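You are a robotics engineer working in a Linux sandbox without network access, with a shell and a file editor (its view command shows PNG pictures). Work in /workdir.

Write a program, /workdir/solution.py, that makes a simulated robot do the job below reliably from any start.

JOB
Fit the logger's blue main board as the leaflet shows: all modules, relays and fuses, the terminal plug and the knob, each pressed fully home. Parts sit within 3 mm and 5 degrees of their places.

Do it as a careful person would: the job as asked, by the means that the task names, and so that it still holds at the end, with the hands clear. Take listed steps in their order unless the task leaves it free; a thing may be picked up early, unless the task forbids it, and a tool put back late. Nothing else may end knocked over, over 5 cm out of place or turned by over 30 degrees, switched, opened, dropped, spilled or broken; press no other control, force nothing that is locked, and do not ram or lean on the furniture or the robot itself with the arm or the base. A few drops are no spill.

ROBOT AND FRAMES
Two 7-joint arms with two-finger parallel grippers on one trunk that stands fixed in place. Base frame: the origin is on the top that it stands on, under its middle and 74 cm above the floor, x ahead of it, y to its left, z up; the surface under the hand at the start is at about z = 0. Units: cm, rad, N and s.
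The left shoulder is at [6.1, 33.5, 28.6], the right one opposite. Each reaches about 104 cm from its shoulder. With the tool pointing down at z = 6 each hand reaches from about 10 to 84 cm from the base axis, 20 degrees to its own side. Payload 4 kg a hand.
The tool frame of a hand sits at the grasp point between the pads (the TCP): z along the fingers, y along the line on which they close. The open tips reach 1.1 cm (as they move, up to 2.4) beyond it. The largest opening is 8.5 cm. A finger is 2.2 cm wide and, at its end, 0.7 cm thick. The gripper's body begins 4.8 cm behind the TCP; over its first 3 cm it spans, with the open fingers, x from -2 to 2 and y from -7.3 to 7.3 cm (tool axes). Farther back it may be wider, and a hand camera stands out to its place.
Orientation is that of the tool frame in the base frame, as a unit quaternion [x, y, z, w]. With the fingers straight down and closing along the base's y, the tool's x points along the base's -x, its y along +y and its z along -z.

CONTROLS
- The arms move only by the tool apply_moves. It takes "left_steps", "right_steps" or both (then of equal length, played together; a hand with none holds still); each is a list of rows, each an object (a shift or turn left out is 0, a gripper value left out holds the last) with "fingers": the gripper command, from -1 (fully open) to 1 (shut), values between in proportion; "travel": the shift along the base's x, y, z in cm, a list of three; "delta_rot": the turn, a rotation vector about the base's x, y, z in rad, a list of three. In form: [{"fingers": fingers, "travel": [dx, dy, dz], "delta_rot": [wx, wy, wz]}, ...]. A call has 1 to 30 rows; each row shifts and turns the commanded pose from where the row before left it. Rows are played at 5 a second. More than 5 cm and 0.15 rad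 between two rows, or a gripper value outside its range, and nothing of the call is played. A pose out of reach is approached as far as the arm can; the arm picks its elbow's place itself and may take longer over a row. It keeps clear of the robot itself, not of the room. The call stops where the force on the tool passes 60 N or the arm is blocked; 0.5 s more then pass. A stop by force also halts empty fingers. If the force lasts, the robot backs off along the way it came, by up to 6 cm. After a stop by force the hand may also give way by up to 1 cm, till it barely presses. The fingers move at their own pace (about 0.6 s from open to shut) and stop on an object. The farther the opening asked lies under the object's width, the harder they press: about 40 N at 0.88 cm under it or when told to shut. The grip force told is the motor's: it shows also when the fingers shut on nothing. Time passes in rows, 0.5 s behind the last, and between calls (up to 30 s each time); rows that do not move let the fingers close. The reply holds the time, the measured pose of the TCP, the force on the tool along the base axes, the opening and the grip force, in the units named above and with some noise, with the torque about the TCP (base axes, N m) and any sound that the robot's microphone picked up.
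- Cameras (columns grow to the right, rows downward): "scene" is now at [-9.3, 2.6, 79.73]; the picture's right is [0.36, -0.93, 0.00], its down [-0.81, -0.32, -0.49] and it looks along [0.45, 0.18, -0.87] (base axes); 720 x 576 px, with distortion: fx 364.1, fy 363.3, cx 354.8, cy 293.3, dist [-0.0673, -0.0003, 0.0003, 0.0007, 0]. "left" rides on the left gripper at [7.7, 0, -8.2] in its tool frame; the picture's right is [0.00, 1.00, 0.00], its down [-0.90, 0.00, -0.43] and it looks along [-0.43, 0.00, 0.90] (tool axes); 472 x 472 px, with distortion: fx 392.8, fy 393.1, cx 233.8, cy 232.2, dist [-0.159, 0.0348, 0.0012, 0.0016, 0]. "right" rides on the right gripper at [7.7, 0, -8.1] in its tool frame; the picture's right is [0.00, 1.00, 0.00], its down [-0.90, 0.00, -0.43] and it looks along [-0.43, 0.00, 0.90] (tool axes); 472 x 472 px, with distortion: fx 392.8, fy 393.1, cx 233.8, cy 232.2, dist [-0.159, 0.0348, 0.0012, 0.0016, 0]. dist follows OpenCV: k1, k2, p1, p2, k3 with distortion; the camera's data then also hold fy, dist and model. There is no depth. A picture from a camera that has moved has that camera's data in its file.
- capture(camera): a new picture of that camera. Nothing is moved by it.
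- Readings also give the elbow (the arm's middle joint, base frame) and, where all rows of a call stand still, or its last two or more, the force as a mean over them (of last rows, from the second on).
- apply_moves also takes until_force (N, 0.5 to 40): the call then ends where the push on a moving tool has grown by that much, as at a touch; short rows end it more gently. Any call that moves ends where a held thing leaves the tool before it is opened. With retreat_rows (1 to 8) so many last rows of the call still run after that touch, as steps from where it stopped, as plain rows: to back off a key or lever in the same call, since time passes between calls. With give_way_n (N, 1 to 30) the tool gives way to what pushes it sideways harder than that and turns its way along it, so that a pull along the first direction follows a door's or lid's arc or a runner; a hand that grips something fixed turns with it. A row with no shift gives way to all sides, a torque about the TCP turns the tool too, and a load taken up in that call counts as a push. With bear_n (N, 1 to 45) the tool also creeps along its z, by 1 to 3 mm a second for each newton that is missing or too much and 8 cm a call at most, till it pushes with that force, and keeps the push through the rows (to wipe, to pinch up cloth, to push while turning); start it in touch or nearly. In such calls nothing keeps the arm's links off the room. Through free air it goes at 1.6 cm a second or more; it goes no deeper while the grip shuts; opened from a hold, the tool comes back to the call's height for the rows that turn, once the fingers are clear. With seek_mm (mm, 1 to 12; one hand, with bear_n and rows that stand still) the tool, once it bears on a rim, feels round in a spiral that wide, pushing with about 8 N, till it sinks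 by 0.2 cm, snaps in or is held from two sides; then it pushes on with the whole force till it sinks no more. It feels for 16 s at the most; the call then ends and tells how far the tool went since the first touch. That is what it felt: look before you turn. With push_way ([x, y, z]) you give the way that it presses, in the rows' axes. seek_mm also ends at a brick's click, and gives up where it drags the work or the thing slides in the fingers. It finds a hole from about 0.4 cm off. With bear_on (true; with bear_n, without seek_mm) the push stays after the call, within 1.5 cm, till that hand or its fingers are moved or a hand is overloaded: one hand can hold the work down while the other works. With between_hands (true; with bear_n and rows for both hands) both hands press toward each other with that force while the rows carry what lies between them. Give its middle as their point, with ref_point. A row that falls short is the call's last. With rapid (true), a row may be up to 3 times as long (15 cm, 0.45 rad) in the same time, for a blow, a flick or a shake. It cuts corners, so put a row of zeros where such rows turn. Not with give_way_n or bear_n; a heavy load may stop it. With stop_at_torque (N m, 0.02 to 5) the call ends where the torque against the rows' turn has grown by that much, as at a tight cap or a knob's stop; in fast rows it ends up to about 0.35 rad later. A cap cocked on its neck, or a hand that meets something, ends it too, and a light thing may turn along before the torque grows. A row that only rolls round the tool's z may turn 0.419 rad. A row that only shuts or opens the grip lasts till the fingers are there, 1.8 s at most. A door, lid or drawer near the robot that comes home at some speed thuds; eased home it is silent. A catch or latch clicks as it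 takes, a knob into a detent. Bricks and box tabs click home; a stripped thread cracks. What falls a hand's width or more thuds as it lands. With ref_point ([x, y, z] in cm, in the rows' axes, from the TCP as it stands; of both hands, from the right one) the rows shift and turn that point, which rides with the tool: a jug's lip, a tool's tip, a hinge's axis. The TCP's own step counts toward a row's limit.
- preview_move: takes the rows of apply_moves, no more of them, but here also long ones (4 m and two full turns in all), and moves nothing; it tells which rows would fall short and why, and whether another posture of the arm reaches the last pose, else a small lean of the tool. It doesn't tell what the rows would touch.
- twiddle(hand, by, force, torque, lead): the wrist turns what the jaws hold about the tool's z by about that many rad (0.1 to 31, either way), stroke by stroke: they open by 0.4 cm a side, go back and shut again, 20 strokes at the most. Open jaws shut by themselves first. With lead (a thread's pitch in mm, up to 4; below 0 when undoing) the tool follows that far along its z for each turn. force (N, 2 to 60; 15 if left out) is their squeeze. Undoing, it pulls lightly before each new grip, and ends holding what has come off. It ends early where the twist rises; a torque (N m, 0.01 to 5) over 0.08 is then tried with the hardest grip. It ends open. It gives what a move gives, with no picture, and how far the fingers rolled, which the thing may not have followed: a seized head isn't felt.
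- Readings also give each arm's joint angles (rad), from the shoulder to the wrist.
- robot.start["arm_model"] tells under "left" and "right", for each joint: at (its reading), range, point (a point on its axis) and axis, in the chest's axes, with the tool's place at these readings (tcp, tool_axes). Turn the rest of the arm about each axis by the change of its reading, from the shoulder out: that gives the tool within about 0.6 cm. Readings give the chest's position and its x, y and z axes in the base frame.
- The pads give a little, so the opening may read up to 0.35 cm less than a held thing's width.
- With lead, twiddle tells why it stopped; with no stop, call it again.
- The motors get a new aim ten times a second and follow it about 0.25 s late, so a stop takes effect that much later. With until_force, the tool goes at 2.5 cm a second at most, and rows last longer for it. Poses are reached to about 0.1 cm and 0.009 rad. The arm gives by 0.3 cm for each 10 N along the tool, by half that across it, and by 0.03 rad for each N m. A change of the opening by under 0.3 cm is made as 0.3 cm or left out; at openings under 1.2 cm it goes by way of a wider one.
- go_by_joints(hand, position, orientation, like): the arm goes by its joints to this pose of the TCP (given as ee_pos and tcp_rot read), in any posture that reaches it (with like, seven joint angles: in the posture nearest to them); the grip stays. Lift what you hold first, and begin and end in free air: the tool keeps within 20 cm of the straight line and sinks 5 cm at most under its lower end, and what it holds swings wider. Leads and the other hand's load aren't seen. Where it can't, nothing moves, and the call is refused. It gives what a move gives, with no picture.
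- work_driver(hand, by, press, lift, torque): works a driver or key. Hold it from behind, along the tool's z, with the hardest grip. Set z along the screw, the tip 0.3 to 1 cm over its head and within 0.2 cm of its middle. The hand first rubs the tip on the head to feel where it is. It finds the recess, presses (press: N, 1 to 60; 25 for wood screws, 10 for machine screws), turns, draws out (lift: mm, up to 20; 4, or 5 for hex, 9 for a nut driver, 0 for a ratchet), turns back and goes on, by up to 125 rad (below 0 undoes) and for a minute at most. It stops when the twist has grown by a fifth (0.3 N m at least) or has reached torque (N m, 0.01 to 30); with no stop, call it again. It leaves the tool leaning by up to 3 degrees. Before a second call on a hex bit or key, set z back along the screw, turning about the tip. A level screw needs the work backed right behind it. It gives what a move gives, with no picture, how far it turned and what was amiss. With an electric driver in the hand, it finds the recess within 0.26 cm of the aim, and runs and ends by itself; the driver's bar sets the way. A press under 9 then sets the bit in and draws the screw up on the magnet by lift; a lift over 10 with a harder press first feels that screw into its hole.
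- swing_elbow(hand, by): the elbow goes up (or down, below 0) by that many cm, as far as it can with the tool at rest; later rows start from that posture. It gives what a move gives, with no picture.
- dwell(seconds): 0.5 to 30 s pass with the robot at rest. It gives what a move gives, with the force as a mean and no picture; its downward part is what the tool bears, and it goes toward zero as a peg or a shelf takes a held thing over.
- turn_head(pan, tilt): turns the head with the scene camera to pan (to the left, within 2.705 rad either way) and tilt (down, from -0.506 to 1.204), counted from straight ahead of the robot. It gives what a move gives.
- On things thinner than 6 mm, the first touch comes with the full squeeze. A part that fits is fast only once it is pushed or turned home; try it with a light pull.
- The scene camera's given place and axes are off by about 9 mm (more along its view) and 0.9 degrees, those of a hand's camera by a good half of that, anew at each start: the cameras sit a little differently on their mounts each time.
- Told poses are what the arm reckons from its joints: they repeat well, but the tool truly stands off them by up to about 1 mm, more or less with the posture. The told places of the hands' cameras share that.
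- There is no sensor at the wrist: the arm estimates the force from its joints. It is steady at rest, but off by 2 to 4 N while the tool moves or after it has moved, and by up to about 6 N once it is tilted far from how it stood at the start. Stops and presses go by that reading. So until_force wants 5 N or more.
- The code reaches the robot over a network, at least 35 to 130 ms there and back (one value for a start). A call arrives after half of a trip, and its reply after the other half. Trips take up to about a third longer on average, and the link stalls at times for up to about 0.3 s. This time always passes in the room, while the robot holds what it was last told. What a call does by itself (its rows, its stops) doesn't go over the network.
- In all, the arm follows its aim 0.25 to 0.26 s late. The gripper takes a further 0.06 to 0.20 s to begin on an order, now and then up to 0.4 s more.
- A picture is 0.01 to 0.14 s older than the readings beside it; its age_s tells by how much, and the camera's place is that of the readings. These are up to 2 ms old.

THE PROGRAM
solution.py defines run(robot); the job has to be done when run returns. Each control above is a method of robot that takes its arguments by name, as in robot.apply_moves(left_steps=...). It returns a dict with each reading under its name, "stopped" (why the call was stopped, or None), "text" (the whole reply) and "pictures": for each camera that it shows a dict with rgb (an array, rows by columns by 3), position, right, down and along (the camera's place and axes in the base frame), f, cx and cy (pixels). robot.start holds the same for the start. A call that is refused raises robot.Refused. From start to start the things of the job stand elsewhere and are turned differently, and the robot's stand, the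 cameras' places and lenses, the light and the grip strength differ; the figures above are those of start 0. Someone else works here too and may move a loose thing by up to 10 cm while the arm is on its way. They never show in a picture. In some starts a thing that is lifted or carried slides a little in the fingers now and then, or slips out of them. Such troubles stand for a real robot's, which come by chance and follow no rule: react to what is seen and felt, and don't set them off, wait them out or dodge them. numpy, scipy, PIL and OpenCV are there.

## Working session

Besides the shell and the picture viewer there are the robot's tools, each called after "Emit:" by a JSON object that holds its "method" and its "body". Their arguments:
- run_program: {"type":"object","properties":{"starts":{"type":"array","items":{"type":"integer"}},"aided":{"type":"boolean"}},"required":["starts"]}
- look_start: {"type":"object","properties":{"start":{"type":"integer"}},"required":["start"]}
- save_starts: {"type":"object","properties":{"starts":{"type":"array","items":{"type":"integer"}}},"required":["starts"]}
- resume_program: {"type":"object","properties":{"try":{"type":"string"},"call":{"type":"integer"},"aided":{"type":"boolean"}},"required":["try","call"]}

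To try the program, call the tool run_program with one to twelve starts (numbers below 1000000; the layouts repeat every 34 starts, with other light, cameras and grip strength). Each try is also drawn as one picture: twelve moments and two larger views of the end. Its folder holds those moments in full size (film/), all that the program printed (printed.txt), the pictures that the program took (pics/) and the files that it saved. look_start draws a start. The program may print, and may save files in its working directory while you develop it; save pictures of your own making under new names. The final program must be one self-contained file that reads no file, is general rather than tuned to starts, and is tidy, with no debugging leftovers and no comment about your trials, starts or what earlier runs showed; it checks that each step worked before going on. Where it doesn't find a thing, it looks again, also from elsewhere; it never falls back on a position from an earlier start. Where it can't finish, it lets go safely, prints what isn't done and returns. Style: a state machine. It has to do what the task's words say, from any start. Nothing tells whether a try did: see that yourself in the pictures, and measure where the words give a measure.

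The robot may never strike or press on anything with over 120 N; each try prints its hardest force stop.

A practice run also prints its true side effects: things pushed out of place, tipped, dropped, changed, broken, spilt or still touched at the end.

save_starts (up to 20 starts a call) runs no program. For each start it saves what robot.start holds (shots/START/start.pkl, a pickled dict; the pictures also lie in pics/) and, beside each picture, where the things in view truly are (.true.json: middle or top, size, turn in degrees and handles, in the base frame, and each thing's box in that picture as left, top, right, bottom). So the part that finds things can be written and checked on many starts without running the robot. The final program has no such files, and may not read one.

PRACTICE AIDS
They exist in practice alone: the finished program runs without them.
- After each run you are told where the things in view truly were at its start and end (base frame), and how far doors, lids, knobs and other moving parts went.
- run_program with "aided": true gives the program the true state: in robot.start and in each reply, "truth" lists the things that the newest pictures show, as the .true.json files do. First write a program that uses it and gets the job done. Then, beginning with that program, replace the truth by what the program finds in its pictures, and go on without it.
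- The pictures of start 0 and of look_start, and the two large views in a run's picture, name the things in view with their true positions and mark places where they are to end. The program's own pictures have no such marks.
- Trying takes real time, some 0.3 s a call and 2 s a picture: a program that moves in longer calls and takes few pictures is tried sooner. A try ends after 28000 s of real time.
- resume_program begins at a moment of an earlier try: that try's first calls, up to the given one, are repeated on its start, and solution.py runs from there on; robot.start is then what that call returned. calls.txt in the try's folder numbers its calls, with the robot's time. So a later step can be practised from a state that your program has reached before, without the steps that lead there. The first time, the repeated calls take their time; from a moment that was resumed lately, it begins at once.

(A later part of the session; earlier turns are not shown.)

```bash
cd /workdir && wc -l src/*.py && ls runs | tail -20
```

```text
    22 src/00_head.py
   165 src/10_geometry.py
    94 src/15_model.py
   203 src/20_things.py
   200 src/30_vision.py
   354 src/35_search.py
   344 src/40_arm.py
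    78 src/45_room.py
   293 src/50_world.py
   238 src/55_plan.py
   132 src/60_rig.py
   164 src/65_moves.py
   533 src/70_job.py
  2820 total
040_start37
040_start38
040_start39
040_start40
040_start41
040_start47
040_start52
041_start42
041_start48
041_start49
041_start50
041_start62
041_start65
041_start68
041_start81
042_start48
043_start54
043_start57
043_start59
043_start63
```

```bash
cd /workdir && cat src/70_job.py
```

```text
# ---------------------------------------------------------------------------- the job

PATIENCE = 30       # setbacks, and moves of the part, allowed for each step
CLOSE, FAR = 17.0, 30.0     # how far a hand camera stays from what it measures, and from what it looks for
CLEAR_LEAD = 1.0    # the lead over its double that tells which way round a part lies
STRAIGHT = 0.045    # a part that leans less than this counts as hanging straight
FEELING, SEEKING, SEATING, PRESSING = 7.0, 9.0, 20.0, 34.0    # forces
SPOTS = [np.zeros(3), *(0.22 * level(k * np.pi / 3) for k in (0, 3, 1, 4, 2, 5))]     # round a socket's middle
ROUGH_BOARD = looseness(np.eye(4), (1.0, 1.0, 1.0), (0.03, 0.03, 0.1))
FLAT_BOARD = looseness(np.eye(4), (3.0, 3.0, 0.02), (0.0005, 0.0005, 0.2))
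KNOWN_BOARD = looseness(np.eye(4), (0.02, 0.02, 0.02), (0.0005, 0.0005, 0.0005))


class Job:
    """The state machine: each state does one stage of the job, checks it and returns the next state."""

    def __init__(self, robot):
        self.rig, self.world = Rig(robot), World()
        self.mover = Mover(self.rig, self.world)
        self.pan = robot.start["head pan, tilt"][0]
        self.step = self.part = self.move = self.trouble = None
        self.setbacks = self.moves = self.fumbles = self.misses = 0
        self.banned, self.duds, self.pressed, self.reviewed = set(), [], False, False

    def run(self):
        state = self.survey
        while state is not None:
            try:
                state = state()
            except Setback as setback:
                self.setbacks, self.trouble = self.setbacks + 1, setback
                state = self.after_setback(state)

    def after_setback(self, state):
        print(f"Setback ({'overview' if self.step is None else STEPS[self.step][0]}): {self.trouble}.")
        if isinstance(self.trouble, Dropped) and self.mover.hold:
            for reach, worth in ((5, 0.3), (12, 0.03), (22, 0.005)):
                self.world.hint(self.mover.held_place()[:3, 3], reach, worth)
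            self.mover.hold = None
        if self.setbacks > PATIENCE:
            return self.finish
        return state if self.step is None else self.recover

    @property
    def kind(self):
        return KINDS[STEPS[self.step][0]]

    # -------------------------------------------------------------- getting to know the table

    def scan(self):
        """Head pictures to both sides and, last, of the middle."""
        pictures = []
        for side in (-0.8, 0.8, 0.0):
            self.rig.turn_head(self.pan + side)
            pictures.append(self.rig.picture("scene"))
        return pictures

    def place_room(self, pictures):
        world = self.world
        world.table, world.leaflet = Table(pictures), None
        sighting = next(filter(None, map(world.place_board, pictures[::-1])), None)
        if sighting:
            world.place_leaflet(pictures[-1])
        world.walls = world.table.walls(world.leaflet)
        return sighting

    def survey(self):
        """Finds table, board and leaflet with the head camera and parks the arms."""
        sighting = self.place_room(self.scan())
        self.mover.choose_rests()
        self.mover.park(*HANDS, floor=UNSEEN_FLOOR)
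        if not sighting:
            raise Setback("the main board is not to be seen")
        self.pan = heading(self.world.board[:3, 3] - HEAD[:3])
        if not self.place_room(self.scan()) or self.world.leaflet is None:
            raise Setback("the main board or the leaflet is not to be seen")
        return self.calibrate

    def calibrate_hand(self, hand):
        rig, world, tried, pictures, fits = self.rig, self.world, [], [], []

        def novelty(cameras):
            turns = [np.einsum("nij,ij->n", cameras[:, :3, :3], picture.pose[:3, :3]) for picture in tried]
            return sum(4 * np.exp(trace - 3) for trace in turns)

        for _ in range(7):
            picture = self.mover.look(world.board[:3, 3] + 2.5 * EZ, 27, (0.55,) if pictures else (0, 0.3, 0.55),
                                      novelty, (hand,))
            tried.append(picture)
            view = Evidence(picture, world.seen(picture))
            sighting = search([view], BOARD_KIND, world.board[:3, 3] + DECK * EZ, ROUGH_BOARD, 0.7)
            if sighting.fit.support > 0.5:
                pictures.append(picture)
                fits.append(sighting.fit)
                rig.mounts[hand], world.board = calibrate(pictures, fits, flattened(sighting.place), FLAT_BOARD)
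            if len(fits) == 4:
                break
        misses = [difference(picture.told @ rig.mounts[hand] @ inverse(picture.pose) @ fit.place, world.board,
                             world.board[:3, 3])[:3] for picture, fit in zip(pictures, fits)]
        if len(fits) < 4 or np.abs(misses).max() > 0.3:
            raise Setback(f"the {hand} camera's pictures of the board do not agree")

    def calibrate(self):
        """Works out from pictures of the board how each camera sits on its mount."""
        rig, world = self.rig, self.world
        for hand in HANDS:
            self.calibrate_hand(hand)
        self.mover.park(*HANDS)
        pictures, board = self.scan(), world.board
        sighting = search([Evidence(pictures[-1], world.seen(pictures[-1]))], BOARD_KIND, board[:3, 3] + DECK * EZ,
                          ROUGH_BOARD)
        rig.mounts["scene"] = calibrate(pictures[-1:], [sighting.fit], board, KNOWN_BOARD)[0]
        for picture in pictures:
            picture.pose = picture.told @ rig.mounts["scene"]
        world.place_leaflet(pictures[-1], 0)
        world.table, world.leaflet_margin = Table(pictures), 1.5
        world.walls = world.table.walls(world.leaflet)
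        world.note_spots(pictures)
        return self.take_stock

    def look_at(self, spot):
        """Notes what lies round a spot of the table; returns the picture, unless no hand gets there."""
        try:
            picture = self.mover.look(spot + EZ, FAR, (0, 0.35, 0.7), lambda cameras: 3 * (1 + cameras[:, 2, 2]))
        except Unreachable:
            self.world.tick_off(spot)
            return None
        self.world.observe(picture)
        self.world.tick_off(spot, picture)
        return picture

    def take_stock(self):
        """Looks at all that stands out from the mat."""
        while self.world.missing() and (spot := self.world.best_spot(1.5)) is not None:
            self.look_at(spot)
        return self.next_step

    def review_room(self, picture):
        """Follows the board and the leaflet if they have been moved; tells whether the board shows in its old place."""
        world, before = self.world, self.world.board
        bare = picture.behind(*(thing.solid for thing in world.things()[1:]))
        fit = fit_pose([bare], BOARD, before, ON_TABLE, (3, 2, 2))
        shift = np.linalg.norm(difference(fit.place, before, before[:3, 3]) * (1, 1, 1, 0, 0, 10))
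        unmoved = fit.support > 0.45 and fit.count > 40 and shift < 0.4
        if not unmoved:
            sighting = world.place_board(picture)
            if sighting and (sighting.fit.support < 0.45 or sighting.fit.count < max(300, fit.count)):
                world.board = before
        world.place_leaflet(picture)
        return unmoved

    def rescan(self):
        """Parks the arms and makes all that the head camera can't explain worth a look."""
        self.mover.park(*HANDS)
        self.world.note_spots(self.scan())

    def overlook(self):
        """Parks the arms and notes with the head camera what has changed."""
        self.mover.park(*HANDS)
        picture = self.rig.picture("scene")
        self.review_room(picture)
        self.world.note_changes(picture)
        return self.find

    # -------------------------------------------------------------- one step of the leaflet

    def next_step(self):
        """Takes up the first step that isn't done."""
        self.step = next((step for step in range(len(STEPS)) if step not in self.world.fitted), None)
        self.setbacks = self.moves = self.fumbles = self.misses = 0
        self.banned, self.duds, self.world.changes = set(), [], []
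        if self.step is None:
            return self.final_check
        if self.kind in self.world.missing():
            self.rescan()
        return self.overlook

    def look_round(self, least, anywhere):
        """Looks at one spot after another until it sees each part of the step's kind, or something that may be it."""
        world, kind = self.world, self.kind
        while kind in world.missing() and (spot := world.best_spot(least)) is not None:
            picture = self.look_at(spot)
            if picture is not None and kind in world.missing():
                points = [point for point in world.suspects(picture, kind, anywhere)
                          if sum(np.linalg.norm(point - dud) < 2.5 for dud in self.duds) <= len(self.duds) // 3]
                world.loose += [Thing(kind, kind.model.placed(np.eye(3), point), "unclear") for point in points[:1]]

    def find(self):
        """Searches the likely spots, then what the head camera shows anew, then the rest of the table.

        Of two like parts both are searched for, and one that lies on the board is taken first.
        """
        world = self.world
        for least, anywhere in ((0.6, False), (0.6, True), (0.15, True)):
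            self.look_round(least, anywhere)
            if self.kind not in world.missing():
                break
            self.rescan()
            world.hint(world.board[:3, 3], 10, 0.01)
            for thing in world.loose:
                world.hint(thing.middle, 3, 0.03)
        else:
            self.duds = []
        if not world.of_kind(self.kind):
            raise Setback("it is nowhere to be seen")
        self.part = min(world.of_kind(self.kind), key=lambda part: (
            part.where != "unclear", not world.on_board(part.middle), not part.checked, part.where != "table"))
        return self.inspect

    def inspect(self):
        """Measures the part in close pictures until it is clear how it lies and which way round."""
        world, part, pictures = self.world, self.part, []

        def rate(cameras):
            cost = sameness(pictures, part.middle)(cameras)
            if part.kind.double is None or part.lead > CLEAR_LEAD:
                return cost
            telling = np.repeat([telling_apart(part.kind, part.place, eye) for eye in cameras[::8, :3, 3]], 8)
            return cost + 3 * (1 - telling / telling.max())

        def look(*arguments):
            pictures.append(self.mover.look(part.middle, *arguments, without=part))
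            if world.on_board(part.middle):
                world.register(pictures[-1])

        look(CLOSE + 3, (0, 0.3, 0.6), lambda cameras: 3 + 3 * cameras[:, 2, 2])
        world.observe(pictures[0], None if part.where == "table" else part)
        if part not in world.loose:
            raise Setback("it is no longer where it was")
        places = [part.place]
        for _ in range(3):
            look(CLOSE, (0.5, 0.8, 1.1), rate)
            sighting, lead = world.measure(part, pictures, places)
            places.append(sighting.place)
            if sighting.score < POSSIBLE or (sighting.score > SURE and lead > CLEAR_LEAD):
                break
        if sighting.score < LIKELY:
            self.duds.append(part.middle)
            world.forget(part)
            world.hint(part.middle, 11, 0.02)
            world.observe(pictures[-1])
            raise Setback("it can't be made out")
        part.place, part.lead = sighting.place, min(lead, 2 * CLEAR_LEAD)
        world.settle(part, self.step, pictures)
        return self.press if part.where == "board" else self.plan

    def plan(self):
        """Chooses the next move of the part."""
        world, part = self.world, self.part
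        self.review_room(self.rig.picture("scene"))
        self.move, self.moves, start = None, self.moves + 1, Station(part.place, part.where)
        if self.moves > PATIENCE:
            raise Setback("it does not come to lie so that it can be fitted")
        if self.fumbles % 3 < 2:
            self.move = self.mover.planner(part.kind, part, banned=self.banned).plan(start, world.goals(self.step))
        if self.move is None:
            rough = list(rough_clasps(part.kind.model, part.place))
            self.move = self.mover.planner(part.kind, part, rough=rough).tumble(start)
        self.fumbles += 1
        if self.move is None:
            self.banned = set()
            raise Setback("there is no way to take it")
        return self.approach

    def standoff(self, station, grip):
        """The tool pose from which the hand has a free way to the part at a station."""
        tool = self.mover.planner(self.kind, self.part).passage(self.move.hand, station, grip, self.move.width, SLACK)
        if tool is None:
            raise Setback("there is no room for the fingers")
        return tool

    def approach(self):
        """Checks from above that the part is still there, and brings the open fingers down round it."""
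        rig, world, part, move, hand = self.rig, self.world, self.part, self.move, self.move.hand
        rig.open(hand, move.width + GAPE)
        self.mover.travel(hand, move.postures[0])
        picture = rig.picture(hand)
        self.banned.add(move.key)
        if not world.confirm(part, picture):
            raise Setback("it doesn't show where it was measured")
        world.observe(picture, part)
        rig.glide(hand, self.standoff(Station(part.place, part.where), move.grip))
        if rig.sink(hand, raised(part.place @ move.grip, -part.bite), 10) > 0.3:
            raise Setback("the fingers met something on their way to the part")
        return self.pick

    def pick(self):
        """Grips the part, notes how it looks in the fingers and lifts it."""
        rig, world, part, move, hand = self.rig, self.world, self.part, self.move, self.move.hand
        rig.open(hand, 0)
        tool = rig.tool(hand)
        expected = tool @ pinched(inverse(tool) @ raised(part.place, part.bite), move.grip)
        fit, model = fit_gripped(world.masked(rig.picture(hand), part), self.kind.model, tool, expected)
        as_planned = -0.4 < rig.width(hand) - move.width < 0.25 and fit.support > 0.35
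        if not (as_planned or move.rough and rig.width(hand) > 0.15):
            rig.open(hand, move.width + GAPE)
            raise Setback("the fingers did not close on the part as planned")
        self.mover.hold = Hold(hand, part, rig.width(hand), inverse(tool) @ fit.place, model)
        world.forget(part)
        if rig.rise(hand, STANDOFF):
            raise Setback("the part would not lift")
        self.banned.discard(move.key)
        self.fumbles = 0
        return self.carry

    def measure_hold(self):
        """Follows the part in the fingers; returns the hand's picture and whether the part shows in it."""
        hold = self.mover.hold
        self.mover.check_hold()
        picture, tool = self.rig.picture(hold.hand), self.rig.tool(hold.hand)
        fit = fit_held(self.world.masked(picture), hold.model, tool, tool @ hold.offset)
        if fit.support > 0.4:
            hold.offset = inverse(tool) @ fit.place
        return picture, fit.support > 0.4

    def without_part(self, picture, margin):
        return picture.behind(self.kind.model.solid.grown(margin).moved(self.mover.held_place()))

    def carry(self):
        """Takes the part to above its next station."""
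        self.mover.travel(self.move.hand, self.move.postures[1])
        return self.watch if self.move.end.where == "board" else self.set_down

    def watch(self):
        """Brings the free hand's camera to the side of the socket, if there is room for it."""
        with suppress(Unreachable):
            self.mover.watch(self.move.end.place)
        return self.line_up

    def let_go(self, station):
        """Opens the fingers and draws the hand back; the part is then at the station."""
        rig, mover, hand = self.rig, self.mover, self.move.hand
        place, grip = mover.held_place(), inverse(mover.hold.offset)
        clear = mover.planner(self.kind).passage(hand, Station(place, station.where), grip, self.move.width, SLACK)
        self.part = Thing(self.kind, station.place, station.where, True, mover.hold.part.lead)
        self.world.loose.append(self.part)
        mover.hold, self.pressed = None, False
        rig.open(hand, self.move.width + GAPE)
        rig.glide(hand, raised(rig.aims[hand], STANDOFF) if clear is None else clear, 1.0)

    def set_down(self):
        """Lowers the part till it touches the table."""
        rig, mover, world, move, hand = self.rig, self.mover, self.world, self.move, self.move.hand
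        world.observe(self.without_part(self.measure_hold()[0], 0.6))
        grip, hover = inverse(mover.hold.offset), Station(raised(move.end.place, 0.3))
        self.standoff(hover, grip)
        if rig.sink(hand, hover.place @ grip, 8) < 0.15:
            rig.rise(hand, -0.8, 0.06, until_force=5)
        rig.ease_off(hand)
        if mover.shape(hand, 0).moved(rig.tool(hand)).bottom() > 0.9:
            world.note_obstacle(mover.held_place()[:3, 3])
            raise Setback("something is under the part")
        self.let_go(move.end)
        return self.overlook if self.kind in world.missing() else self.inspect

    def sight_socket(self):
        """Measures the held part and its socket in the same pictures; tells whether the board shows in them."""
        rig, world, end, hold = self.rig, self.world, self.move.end, self.mover.hold
        before = hold.offset
        own, held = self.measure_hold()
        boards = [world.sight_board(self.without_part(own, 0.1))]
        if boards[0] is not None:
            end.place = boards[0] @ end.socket
        if not self.mover.is_parked(OTHER[hold.hand]):
            side, tool = rig.picture(OTHER[hold.hand]), rig.tool(hold.hand)
            boards.append(world.sight_board(self.without_part(side, 0.5)))
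            if boards[1] is not None:
                side.pose = end.place @ inverse(boards[1] @ end.socket) @ side.pose
                fit = fit_watched([world.masked(own), world.masked(side)], self.kind.model, hold.model, tool,
                                  tool @ hold.offset, tool @ before)
                if fit.support > 0.55:
                    held, hold.offset = True, inverse(tool) @ fit.place
        if not held:
            raise Setback("the part is not in the fingers as it should be")
        self.standoff(end, inverse(hold.offset))
        return any(board is not None for board in boards)

    def steer(self, depth, aside=(0, 0, 0), step=0.8, **options):
        """Sends the held part to a depth below the rim of its socket."""
        place = raised(self.move.end.place @ pose(place=aside), self.kind.lead - depth)
        return self.rig.glide(self.move.hand, place @ inverse(self.mover.hold.offset), step, **options)

    def in_socket(self):
        """Where the held part is: across its socket, and below the rim."""
        x, y, z = (inverse(self.move.end.place) @ self.mover.held_place())[:3, 3]
        return np.array([x, y, 0.0]), self.kind.lead - z

    def line_up(self):
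        """Brings the part over its socket and measures both again from there, until it is found to hang straight."""
        if self.in_socket()[1] > -2:
            self.rig.rise(self.move.hand, self.in_socket()[1] + 1.2)
        if not self.sight_socket() and not self.review_room(self.rig.picture("scene")):
            raise Setback("the board doesn't show where it was")
        for _ in range(3):
            if self.steer(-0.8, until_force=10):
                raise Setback("something is in the way over the socket")
            self.sight_socket()
            if self.mover.held_place()[2, 2] > np.cos(STRAIGHT):
                break
        self.steer(-0.35, until_force=FEELING)
        self.rig.snapped = False
        return self.insert

    def push(self, aside):
        """Pushes the held part down at a spot of its socket; tells whether it has gone in."""
        rig, lead = self.rig, self.kind.lead
        for force in (SEATING, 1.4 * SEATING):
            self.steer(lead + force * GIVE, aside, 0.1, until_force=force)
            if rig.snapped:
                return True
            if self.in_socket()[1] > 0.3 * lead:
                self.sight_socket()
            aside, depth = self.in_socket()
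            if depth > lead + 0.3:
                raise Setback("the part has passed by its socket")
            if depth < 0.3 * lead or np.linalg.norm(aside) > 0.35:
                return False
        return True

    def feel(self):
        """Feels round for the socket from where the held part has stalled, and pushes on from there."""
        self.rig.seek(self.move.hand, SEEKING)
        return self.push(self.in_socket()[0])

    def insert(self):
        """Pushes the part into its socket; after a miss it lines up anew and also tries the spots round the middle."""
        end, again = self.move.end, self.misses % 2
        for index, aside in enumerate(SPOTS if again else SPOTS[:1]):
            if index:
                self.rig.rise(self.move.hand, self.in_socket()[1] + 0.3)
                self.steer(-0.3, aside)
            if self.push(aside) or (not index and self.feel()):
                self.rig.ease_off(self.move.hand)
                self.let_go(end)
                return self.verify
        self.misses += 1
        if not again:
            return self.line_up
        self.banned.add(self.move.key)
        self.mover.hold.part.lead = -CLEAR_LEAD * (self.misses % 4 == 0)
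        raise Setback("the part does not go into its socket")

    def press(self):
        """Pushes the part home from above with the shut fingers."""
        rig, model = self.rig, self.kind.model
        top = self.world.seat(self.step) @ pose(place=(self.kind.clasps[0].frame[0, 3], 0, model.high[2]))
        tools = [(3 * abs(lean) + (quarter % 2 == 0), top @ pose(turn(EZ * quarter * np.pi / 2) @ turn(EY * lean)
                                                                @ FINGERS_DOWN) @ pose(place=-EZ * tip_reach(0)))
                 for quarter in range(4) for lean in (0, -0.3, 0.3)]
        hand = self.mover.reach([(cost, hand, raised(tool, 4)) for cost, tool in tools for hand in HANDS],
                                0, self.part, 0.1, 3.6)
        rig.snapped, self.pressed = False, True
        rig.rise(hand, -3.0, until_force=10)
        rig.rise(hand, -1.3 - PRESSING * GIVE, 0.1, until_force=PRESSING)
        rig.rise(hand, 5.0)
        return self.verify

    def verify(self):
        """Measures how the part sits on the board; it is home once it is down and has snapped or been pressed."""
        world, pictures, middle = self.world, [], carry(self.world.seat(self.step), self.kind.model.middle)
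        while len(pictures) < 2:
            picture = self.mover.look(middle, CLOSE, (0.75, 0.95), sameness(pictures, middle), without=self.part)
            pictures.append(picture)
            if not world.register(picture):
                continue
            height = world.height_over_seat(self.step, picture, self.part)
            if height is not None and height < 0.2 and (self.rig.snapped or self.pressed):
                world.forget(self.part)
                world.fitted.add(self.step)
                return self.next_step
            if height is not None and height < self.kind.lead - 0.25 and not self.pressed:
                return self.press
        raise Setback("the part is not home")

    # -------------------------------------------------------------- setbacks and the end

    def back_off(self):
        """Raises each hand that is low over the table."""
        for hand in HANDS:
            tool = self.rig.tool(hand)
            height = self.mover.shape(hand, 0).moved(tool).bottom()
            if height < 7:
                self.rig.glide(hand, raised(tool, 7.5 - height), 1.0)

    def recover(self):
        """Gets clear, lays down a part that is still held and starts the step anew."""
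        mover, hold = self.mover, self.mover.hold
        self.back_off()
        if hold is None:
            return self.overlook
        self.review_room(self.rig.picture("scene"))
        mover.check_hold()
        self.move = mover.planner(self.kind).set_aside(hold.hand, mover.held_place(), inverse(hold.offset), hold.width)
        if self.move is None:
            raise Setback("there is no place to lay the part down")
        return self.carry

    def final_check(self):
        """Looks over the whole board from two sides and presses again what doesn't show as home."""
        world, pictures = self.world, []
        doubtful, middle = set(world.fitted), world.board[:3, 3] + 3 * EZ
        while doubtful and len(pictures) < 4 and not self.reviewed:
            picture = self.mover.look(middle, 22, (0.55, 0.75), sameness(pictures, middle))
            pictures.append(picture)
            world.register(picture)
            heights = {step: world.height_over_seat(step, picture) for step in doubtful}
            doubtful = {step for step, height in heights.items() if height is None or height > 0.22}
        if self.reviewed or not doubtful:
            return self.finish
        self.reviewed = True
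        world.fitted -= doubtful
        world.loose += [Thing(KINDS[STEPS[step][0]], world.seat(step), "board", True, CLEAR_LEAD) for step in doubtful]
        return self.next_step

    def finish(self):
        """Lets go, takes the hands away and tells what is left undone."""
        rig, mover = self.rig, self.mover
        try:
            if mover.hold:
                hand = mover.hold.hand
                rig.sink(hand, raised(rig.tool(hand), -mover.shape(hand, 0).moved(rig.tool(hand)).bottom()), FEELING)
                mover.hold = None
                rig.open(hand, min(rig.width(hand) + GAPE, FULL_OPENING))
            self.back_off()
            mover.park(*HANDS)
        except Setback as setback:
            print(f"The arms could not be parked: {setback}.")
        undone = [name for step, (name, _, _) in enumerate(STEPS) if step not in self.world.fitted]
        print(f"Not fitted: {', '.join(undone)} ({self.trouble})." if undone else "All parts are fitted.")


def run(robot):
    Job(robot).run()
```

```bash
cd /workdir && cat src/50_world.py
```

```text
# ---------------------------------------------------------------------------- what is where

TABLE_TOP = Boxes.of([(-200, 200, -200, 200, -20, 0)])
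SURE, LIKELY, POSSIBLE = 0.58, 0.4, 0.22    # scores of sightings
NEAR_BOARD = looseness(np.eye(4), (0.3, 0.3, 0.1), (0.004, 0.004, 0.02))
STILL_THERE = looseness(np.eye(4), (0.2, 0.2, 0.07), (0.001, 0.001, 0.1))
STILL_PROPPED = looseness(np.eye(4), (0.15, 0.15, 0.15), (0.01, 0.01, 0.03))


@dataclass(eq=False)
class Station:
    """A pose in which a part rests: on the "table", "propped" up, or at a socket of the "board"."""
    place: np.ndarray
    where: str = "table"
    cost: float = 0.0
    socket: np.ndarray = None


@dataclass(eq=False)
class Thing:
    """A thing at a place; lead is how sure it is that it doesn't lie the other way round."""
    kind: Kind
    place: np.ndarray
    where: str = "table"
    checked: bool = False
    lead: float = 0.0

    @property
    def middle(self):
        return carry(self.place, self.kind.model.middle)

    @property
    def solid(self):
        return self.kind.model.solid.moved(self.place)

    @property
    def bite(self):
        """How much deeper the tips go round a flat thing, so as not to ride over it; their squeeze lifts it as much."""
        return 0.12 if self.middle[2] < 0.4 else 0.0

    def overlaps(self, other, depth):
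        return self.solid.clearance(np.eye(4)[None], other.solid)[0] < -depth


def resting(kind, place):
    """The nearest pose in which a thing rests on the table, if it is near enough to be that; else None."""
    (levelled, slant), middle = kind.levelled(place), carry(place, kind.model.middle)
    laid = kind.model.laid(levelled[:3, :3], *middle[:2])
    lift = middle[2] - carry(laid, kind.model.middle)[2]
    return laid if slant < 0.04 + 0.16 / kind.model.radius and lift < 0.45 else None


class World:
    """The room, the board with the steps that are fitted, the loose things, and where looking may pay."""

    def __init__(self):
        self.table = self.leaflet = self.board = self.overview = None
        self.walls, self.felt, self.loose, self.fitted = Boxes(), Boxes(), [], set()
        self.leaflet_margin, self.changes = 3.5, []
        self.interest = np.zeros(CELLS.shape[:2], np.float32)

    def seat(self, step):
        return self.board @ SEATS[step]

    def assembly(self):
        """The board and what is fitted on it."""
        board = [] if self.board is None else [Thing(BOARD_KIND, self.board)]
        return board + [Thing(KINDS[STEPS[step][0]], self.seat(step)) for step in sorted(self.fitted)]

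    def uprights(self):
        """All that stands on the board."""
        boxes = Boxes.join(thing.solid for thing in self.assembly())
        return boxes[boxes.middle[:, 2] > DECK]

    def things(self, without=None):
        return self.assembly() + [thing for thing in self.loose if thing is not without]

    def of_kind(self, kind):
        return [thing for thing in self.loose if thing.kind is kind]

    def wanted(self):
        """The kinds that should lie about, each as many times as it should."""
        return [KINDS["stand"], *(KINDS[name] for step, (name, _, _) in enumerate(STEPS) if step not in self.fitted)]

    def missing(self):
        return [kind for kind in dict.fromkeys(self.wanted()) if len(self.of_kind(kind)) < self.wanted().count(kind)]

    def leaflet_box(self, margin):
        return Boxes() if self.leaflet is None else LEAFLET.moved(self.leaflet).grown(margin)

    def obstacles(self, without=None):
        return Boxes.join([TABLE_TOP, MAST, BEHIND_MAST, self.walls, self.felt, self.leaflet_box(self.leaflet_margin),
                           *(thing.solid for thing in self.things(without))])

    def note_obstacle(self, point):
        self.felt = Boxes.join([self.felt, Boxes.of([(-0.5, 0.5, -0.5, 0.5, 0, 0.5)]).moved(flat_pose(*point[:2], 0))])

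    def goals(self, step):
        return [Station(self.seat(step) @ twin, "board", 0, SEATS[step] @ twin) for twin in KINDS[STEPS[step][0]].twins]

    def seen(self, picture, leaflet=True):
        """The pixels that show the table top or things on it."""
        hidden = np.zeros(picture.size[::-1], np.uint8)
        paint_boxes(hidden, picture, Boxes.join([picture.blind, self.leaflet_box(0.8) if leaflet else Boxes()]), 1)
        paint_balls(hidden, picture, picture.limbs, 1)
        return (hidden == 0) & self.table.mask(picture, 1.0)

    def masked(self, picture, without=None):
        """The picture without what the known things hide."""
        return picture.behind(*(thing.solid for thing in self.things(without)))

    def evidence(self, picture, without=None):
        return Evidence(picture.behind(self.uprights()), self.seen(picture), self.things(without))

    def place_leaflet(self, picture, lead=12):
        seen = self.seen(picture.behind(BOARD.hull.grown(0.7).moved(self.board)), leaflet=False)
        self.leaflet = find_leaflet(picture, seen, self.table, self.board, self.leaflet, lead)

    def place_board(self, picture):
        """Looks for the board all over a picture; returns the sighting if it is there."""
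        evidence = Evidence(picture, self.seen(picture, leaflet=False))
        found = [search([evidence], BOARD_KIND, point, ON_TABLE) for point in evidence.seeds(BOARD_KIND, DECK, 2)]
        best = max(found, key=lambda sighting: sighting.merit, default=None)
        if best is None or best.gain < 300:
            return None
        self.board = best.place
        return best

    def note_spots(self, pictures):
        """Makes what the head camera can't explain worth a look, and in a lesser way what it can't see."""
        views = [self.evidence(picture) for picture in pictures]
        strange = np.max([lookup(view.picture, cv2.erode(view.strange, np.ones((2, 2), np.uint8)), CELLS + 0.7 * EZ)
                          for view in views], axis=0)
        hidden = ~np.any([lookup(view.picture, view.seen, CELLS) for view in views], axis=0)
        near = np.linalg.norm(CELLS - self.board[:3, 3], axis=2) < 52
        free = Boxes.join([MAST, self.leaflet_box(0.5)]).distance(CELLS).min(1).reshape(hidden.shape) > 0
        self.interest = ((strange.clip(0, 1) * (0.1 + near) + 0.02 * hidden * near + 0.001 + 0.002 * near)
                         * free * (self.table.inset(CELLS) > 3)).astype(np.float32)

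    def note_changes(self, picture):
        """Compares a head picture with the last one: what has turned up unexplained is worth a look."""
        before, fitted = self.overview or (picture, self.fitted)
        self.overview = picture, set(self.fitted)
        known = np.zeros(picture.size[::-1], np.uint8)
        newly = [Thing(KINDS[STEPS[step][0]], self.seat(step)) for step in self.fitted - fitted]
        paint_boxes(known, picture, Boxes.join(thing.solid.grown(0.6) for thing in self.loose + newly), 1)
        earlier = before.turned_like(picture)
        change = (np.abs(picture.smooth - earlier) / (np.minimum(picture.smooth, earlier) + 40)).max(2)
        fresh = ((cv2.blur(change, (3, 3)) > 0.25) & ~mat_mask(picture) & (known == 0)
                 & self.seen(picture) & self.seen(before))
        count, _, stats, middles = cv2.connectedComponentsWithStats(widened(fresh, 1).astype(np.uint8))
        for index in np.argsort(stats[1:count, cv2.CC_STAT_AREA]) + 1:
            if 30 < stats[index, cv2.CC_STAT_AREA] < 1500:
                point = picture.on_plane(middles[index], SOCKET_TOP)[0]
                self.changes.insert(0, point if self.on_board(point) else picture.on_plane(middles[index], 0.8)[0])
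                self.hint(self.changes[0], 3, 2.0)

    def hint(self, point, reach, worth=0.1):
        self.interest += worth * (np.linalg.norm((CELLS - point)[..., :2], axis=2) < reach)

    def best_spot(self, least):
        """The point of the table most worth a look, unless none is worth the least."""
        worth = cv2.GaussianBlur(self.interest, (0, 0), 6) * 226
        return CELLS[np.unravel_index(worth.argmax(), worth.shape)] if worth.max() > least else None

    def tick_off(self, point, picture=None):
        self.interest[np.linalg.norm(CELLS - point, axis=2) < 9] *= 0.3
        if picture is not None:
            inner = cv2.erode(self.seen(picture).astype(np.uint8), np.ones((41, 41), np.uint8), borderValue=0)
            self.interest[(lookup(picture, inner, CELLS) > 0) & (np.linalg.norm(CELLS - picture.eye, axis=2) < 45)] = 0

    def forget(self, thing):
        if thing in self.loose:
            self.loose.remove(thing)

    def plain(self, picture, point):
        """Whether a picture looks down on a point from near enough to judge what lies there."""
        way = picture.eye - point
        return np.linalg.norm(way) < 48 and unit(way)[2] > 0.55 and picture.shows(point, 8)[0]

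    def recheck(self, view, busy):
        """Forgets the loose things that are gone from a view and corrects the others; returns the doubted ones."""
        doubted = []
        for thing in [thing for thing in self.loose if thing is not busy and self.plain(view.picture, thing.middle)]:
            if view.judge(thing.kind, thing.place).in_view > 0.95:
                sighting = examine([view], thing.kind, thing.place, ON_TABLE)
                if sighting.quality < 0 and sighting.fit.support < 0.45:
                    self.forget(thing)
                    self.hint(thing.middle, 11)
                elif sighting.score > SURE and not thing.checked:
                    thing.place = sighting.place
                elif sighting.score < LIKELY and not thing.checked:
                    doubted.append(thing)
        return doubted

    def observe(self, picture, busy=None):
        """Checks the loose things in a picture, but for a busy one, and adds new ones, which may oust doubted ones."""
        seen, board = self.seen(picture), BOARD.hull.moved(self.board)
        doubted = self.recheck(Evidence(picture, seen, self.assembly()), busy)
        evidence = Evidence(picture, seen, [thing for thing in self.things() if thing not in doubted])
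        found = [search([evidence], kind, point, ON_TABLE) for kind in dict.fromkeys(self.wanted())
                 for point in evidence.seeds(kind, 0.8, 3) if self.plain(picture, point) and board.distance(point) > 0]
        missing, unsure = self.missing(), []
        for sighting in sorted(found, key=lambda sighting: -sighting.merit * (1 + 0.3 * (sighting.kind in missing))):
            thing = Thing(sighting.kind, sighting.place)
            rivals = [other for other in self.things() + unsure if thing.overlaps(other, 0.25)]
            if sighting.score > SURE and all(rival in doubted for rival in rivals):
                self.loose = [other for other in self.loose if other not in rivals] + [thing]
            elif sighting.score > LIKELY and not rivals:
                unsure.append(thing)

    def on_board(self, point):
        return BOARD.hull.moved(self.board).distance(point)[0, 0] < 1.5

    def suspects(self, picture, kind, anywhere):
        """Points in a picture where a kind of part may lie although it doesn't show as lying flat on the table."""
        self.changes = [point for point in self.changes if not any(
            np.linalg.norm(point - thing.middle) < thing.kind.model.radius for thing in self.loose)]
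        coloured = [point for point in self.evidence(picture).seeds(kind, 1.2, 3, 1.0)
                    if anywhere or not (self.on_board(point) or self.leaflet_box(2.0).distance(point).min() < 0)]
        return [point for point in self.changes + coloured if self.plain(picture, point)]

    def confirm(self, part, picture):
        """Whether a part is still in its place; the place is then made to suit this picture."""
        view = self.evidence(picture, part)
        sighting = examine([view], part.kind, part.place, STILL_THERE if part.where == "table" else STILL_PROPPED)
        quality = view.judge(part.kind, sighting.place).quality
        if sighting.fit.support < 0.5 and (quality < 0 or sighting.fit.support + quality < 0.45):
            return False
        part.place = sighting.place
        return True

    def settle(self, part, step, pictures):
        """Tells what a measured part rests on."""
        part.checked, part.where, laid = True, "propped", resting(part.kind, part.place)
        part.place = raised(part.place, max(-part.solid.bottom(), 0))
        if laid is not None:
            flat = Thing(part.kind, fit_pose(pictures, part.kind.model, laid, ON_TABLE, (4, 3, 2, 2)).place)
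            if not any(flat.overlaps(other, 0.2) for other in self.things(part)):
                part.place, part.where = flat.place, "table"
        for station in self.goals(step):
            off = difference(part.place, station.place, station.place[:3, 3])
            if np.hypot(*off[:2]) < 0.3 and off[2] < part.kind.lead - 0.25 and np.linalg.norm(off[3:]) < 0.27:
                part.where = station.where

    def sight_board(self, picture):
        """The board's pose as a close picture shows it, or None; a board that has shifted is followed."""
        picture = picture.behind(*(thing.solid.grown(0.1) for thing in self.loose))
        model = assembled(frozenset(self.fitted))
        fit = fit_pose([picture], model, self.board, NEAR_BOARD, (7, 4, 3, 2))
        if fit.support < 0.5:
            fit = max((fit_pose([picture], model, self.board @ flat_pose(x, y, 0), NEAR_BOARD, (10, 7, 4, 3, 2))
                       for x in (-0.6, 0, 0.6) for y in (-0.6, 0, 0.6)), key=lambda fit: fit.support)
        if fit.support < 0.42 or fit.count < 50:
            return None
        if np.abs(carry(fit.place, BOARD.low) - carry(self.board, BOARD.low))[:2].max() > 0.25:
            self.board = flattened(fit.place)
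        return fit.place

    def register(self, picture):
        """Makes a close picture's camera suit the board's place; tells whether the board shows there."""
        shown = self.sight_board(picture)
        if shown is not None:
            picture.pose = self.board @ inverse(shown) @ picture.pose
        return shown is not None

    def height_over_seat(self, step, picture, part=None):
        """How far above its home a slanting picture shows a step's part in its socket, or None if it isn't there."""
        kind, seat = KINDS[STEPS[step][0]], self.seat(step)
        others = [thing for thing in self.things(part) if not np.allclose(thing.place, seat)]
        view = Evidence(picture.behind(BOARD.solid.moved(self.board).grown(-0.1), *(t.solid for t in others[1:])),
                        self.seen(picture), others)
        prior = looseness(seat, (0.02, 0.02, 0.5), (0.03, 0.03, 0.02))
        found = [examine([view], kind, raised(seat, share * kind.lead), prior, backdrop=None) for share in (0, 0.5, 1)]
        best = max(found, key=lambda sighting: sighting.fit.support)
        there = best.fit.support > 0.5 and best.fit.count > 25 and best.gain > -0.8 * kind.model.radius ** 2
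        return (best.place - seat)[2, 3] if there else None

    def measure(self, part, pictures, starts):
        """Fits a part freely in several pictures; returns the sighting, and its lead over the part's double."""
        kind, views = part.kind, [self.evidence(picture, part) for picture in pictures]
        sighting = max((examine(views, kind, start, ANYWHERE) for start in starts), key=lambda sighting: sighting.merit)
        if sighting.score < 0.7:
            other = search(views, kind, gathering(views, kind, part.middle), ANYWHERE)
            flat = examine(views, kind, kind.levelled(other.place)[0], ANYWHERE)
            sighting = max(sighting, other, flat, key=lambda sighting: sighting.merit)
        if kind.double is None:
            return sighting, np.inf
        double = examine(views, kind, sighting.place @ kind.double, ANYWHERE)
        lead = lead_over_double(views, kind, sighting.place, double.place)
        for sign, found in ((1, sighting), (-1, double)):
            lead += sign * part.lead * (np.linalg.norm(difference(found.place, part.place)[3:]) < 0.6)
        return (sighting, lead) if lead > 0 else (double, -lead)
```

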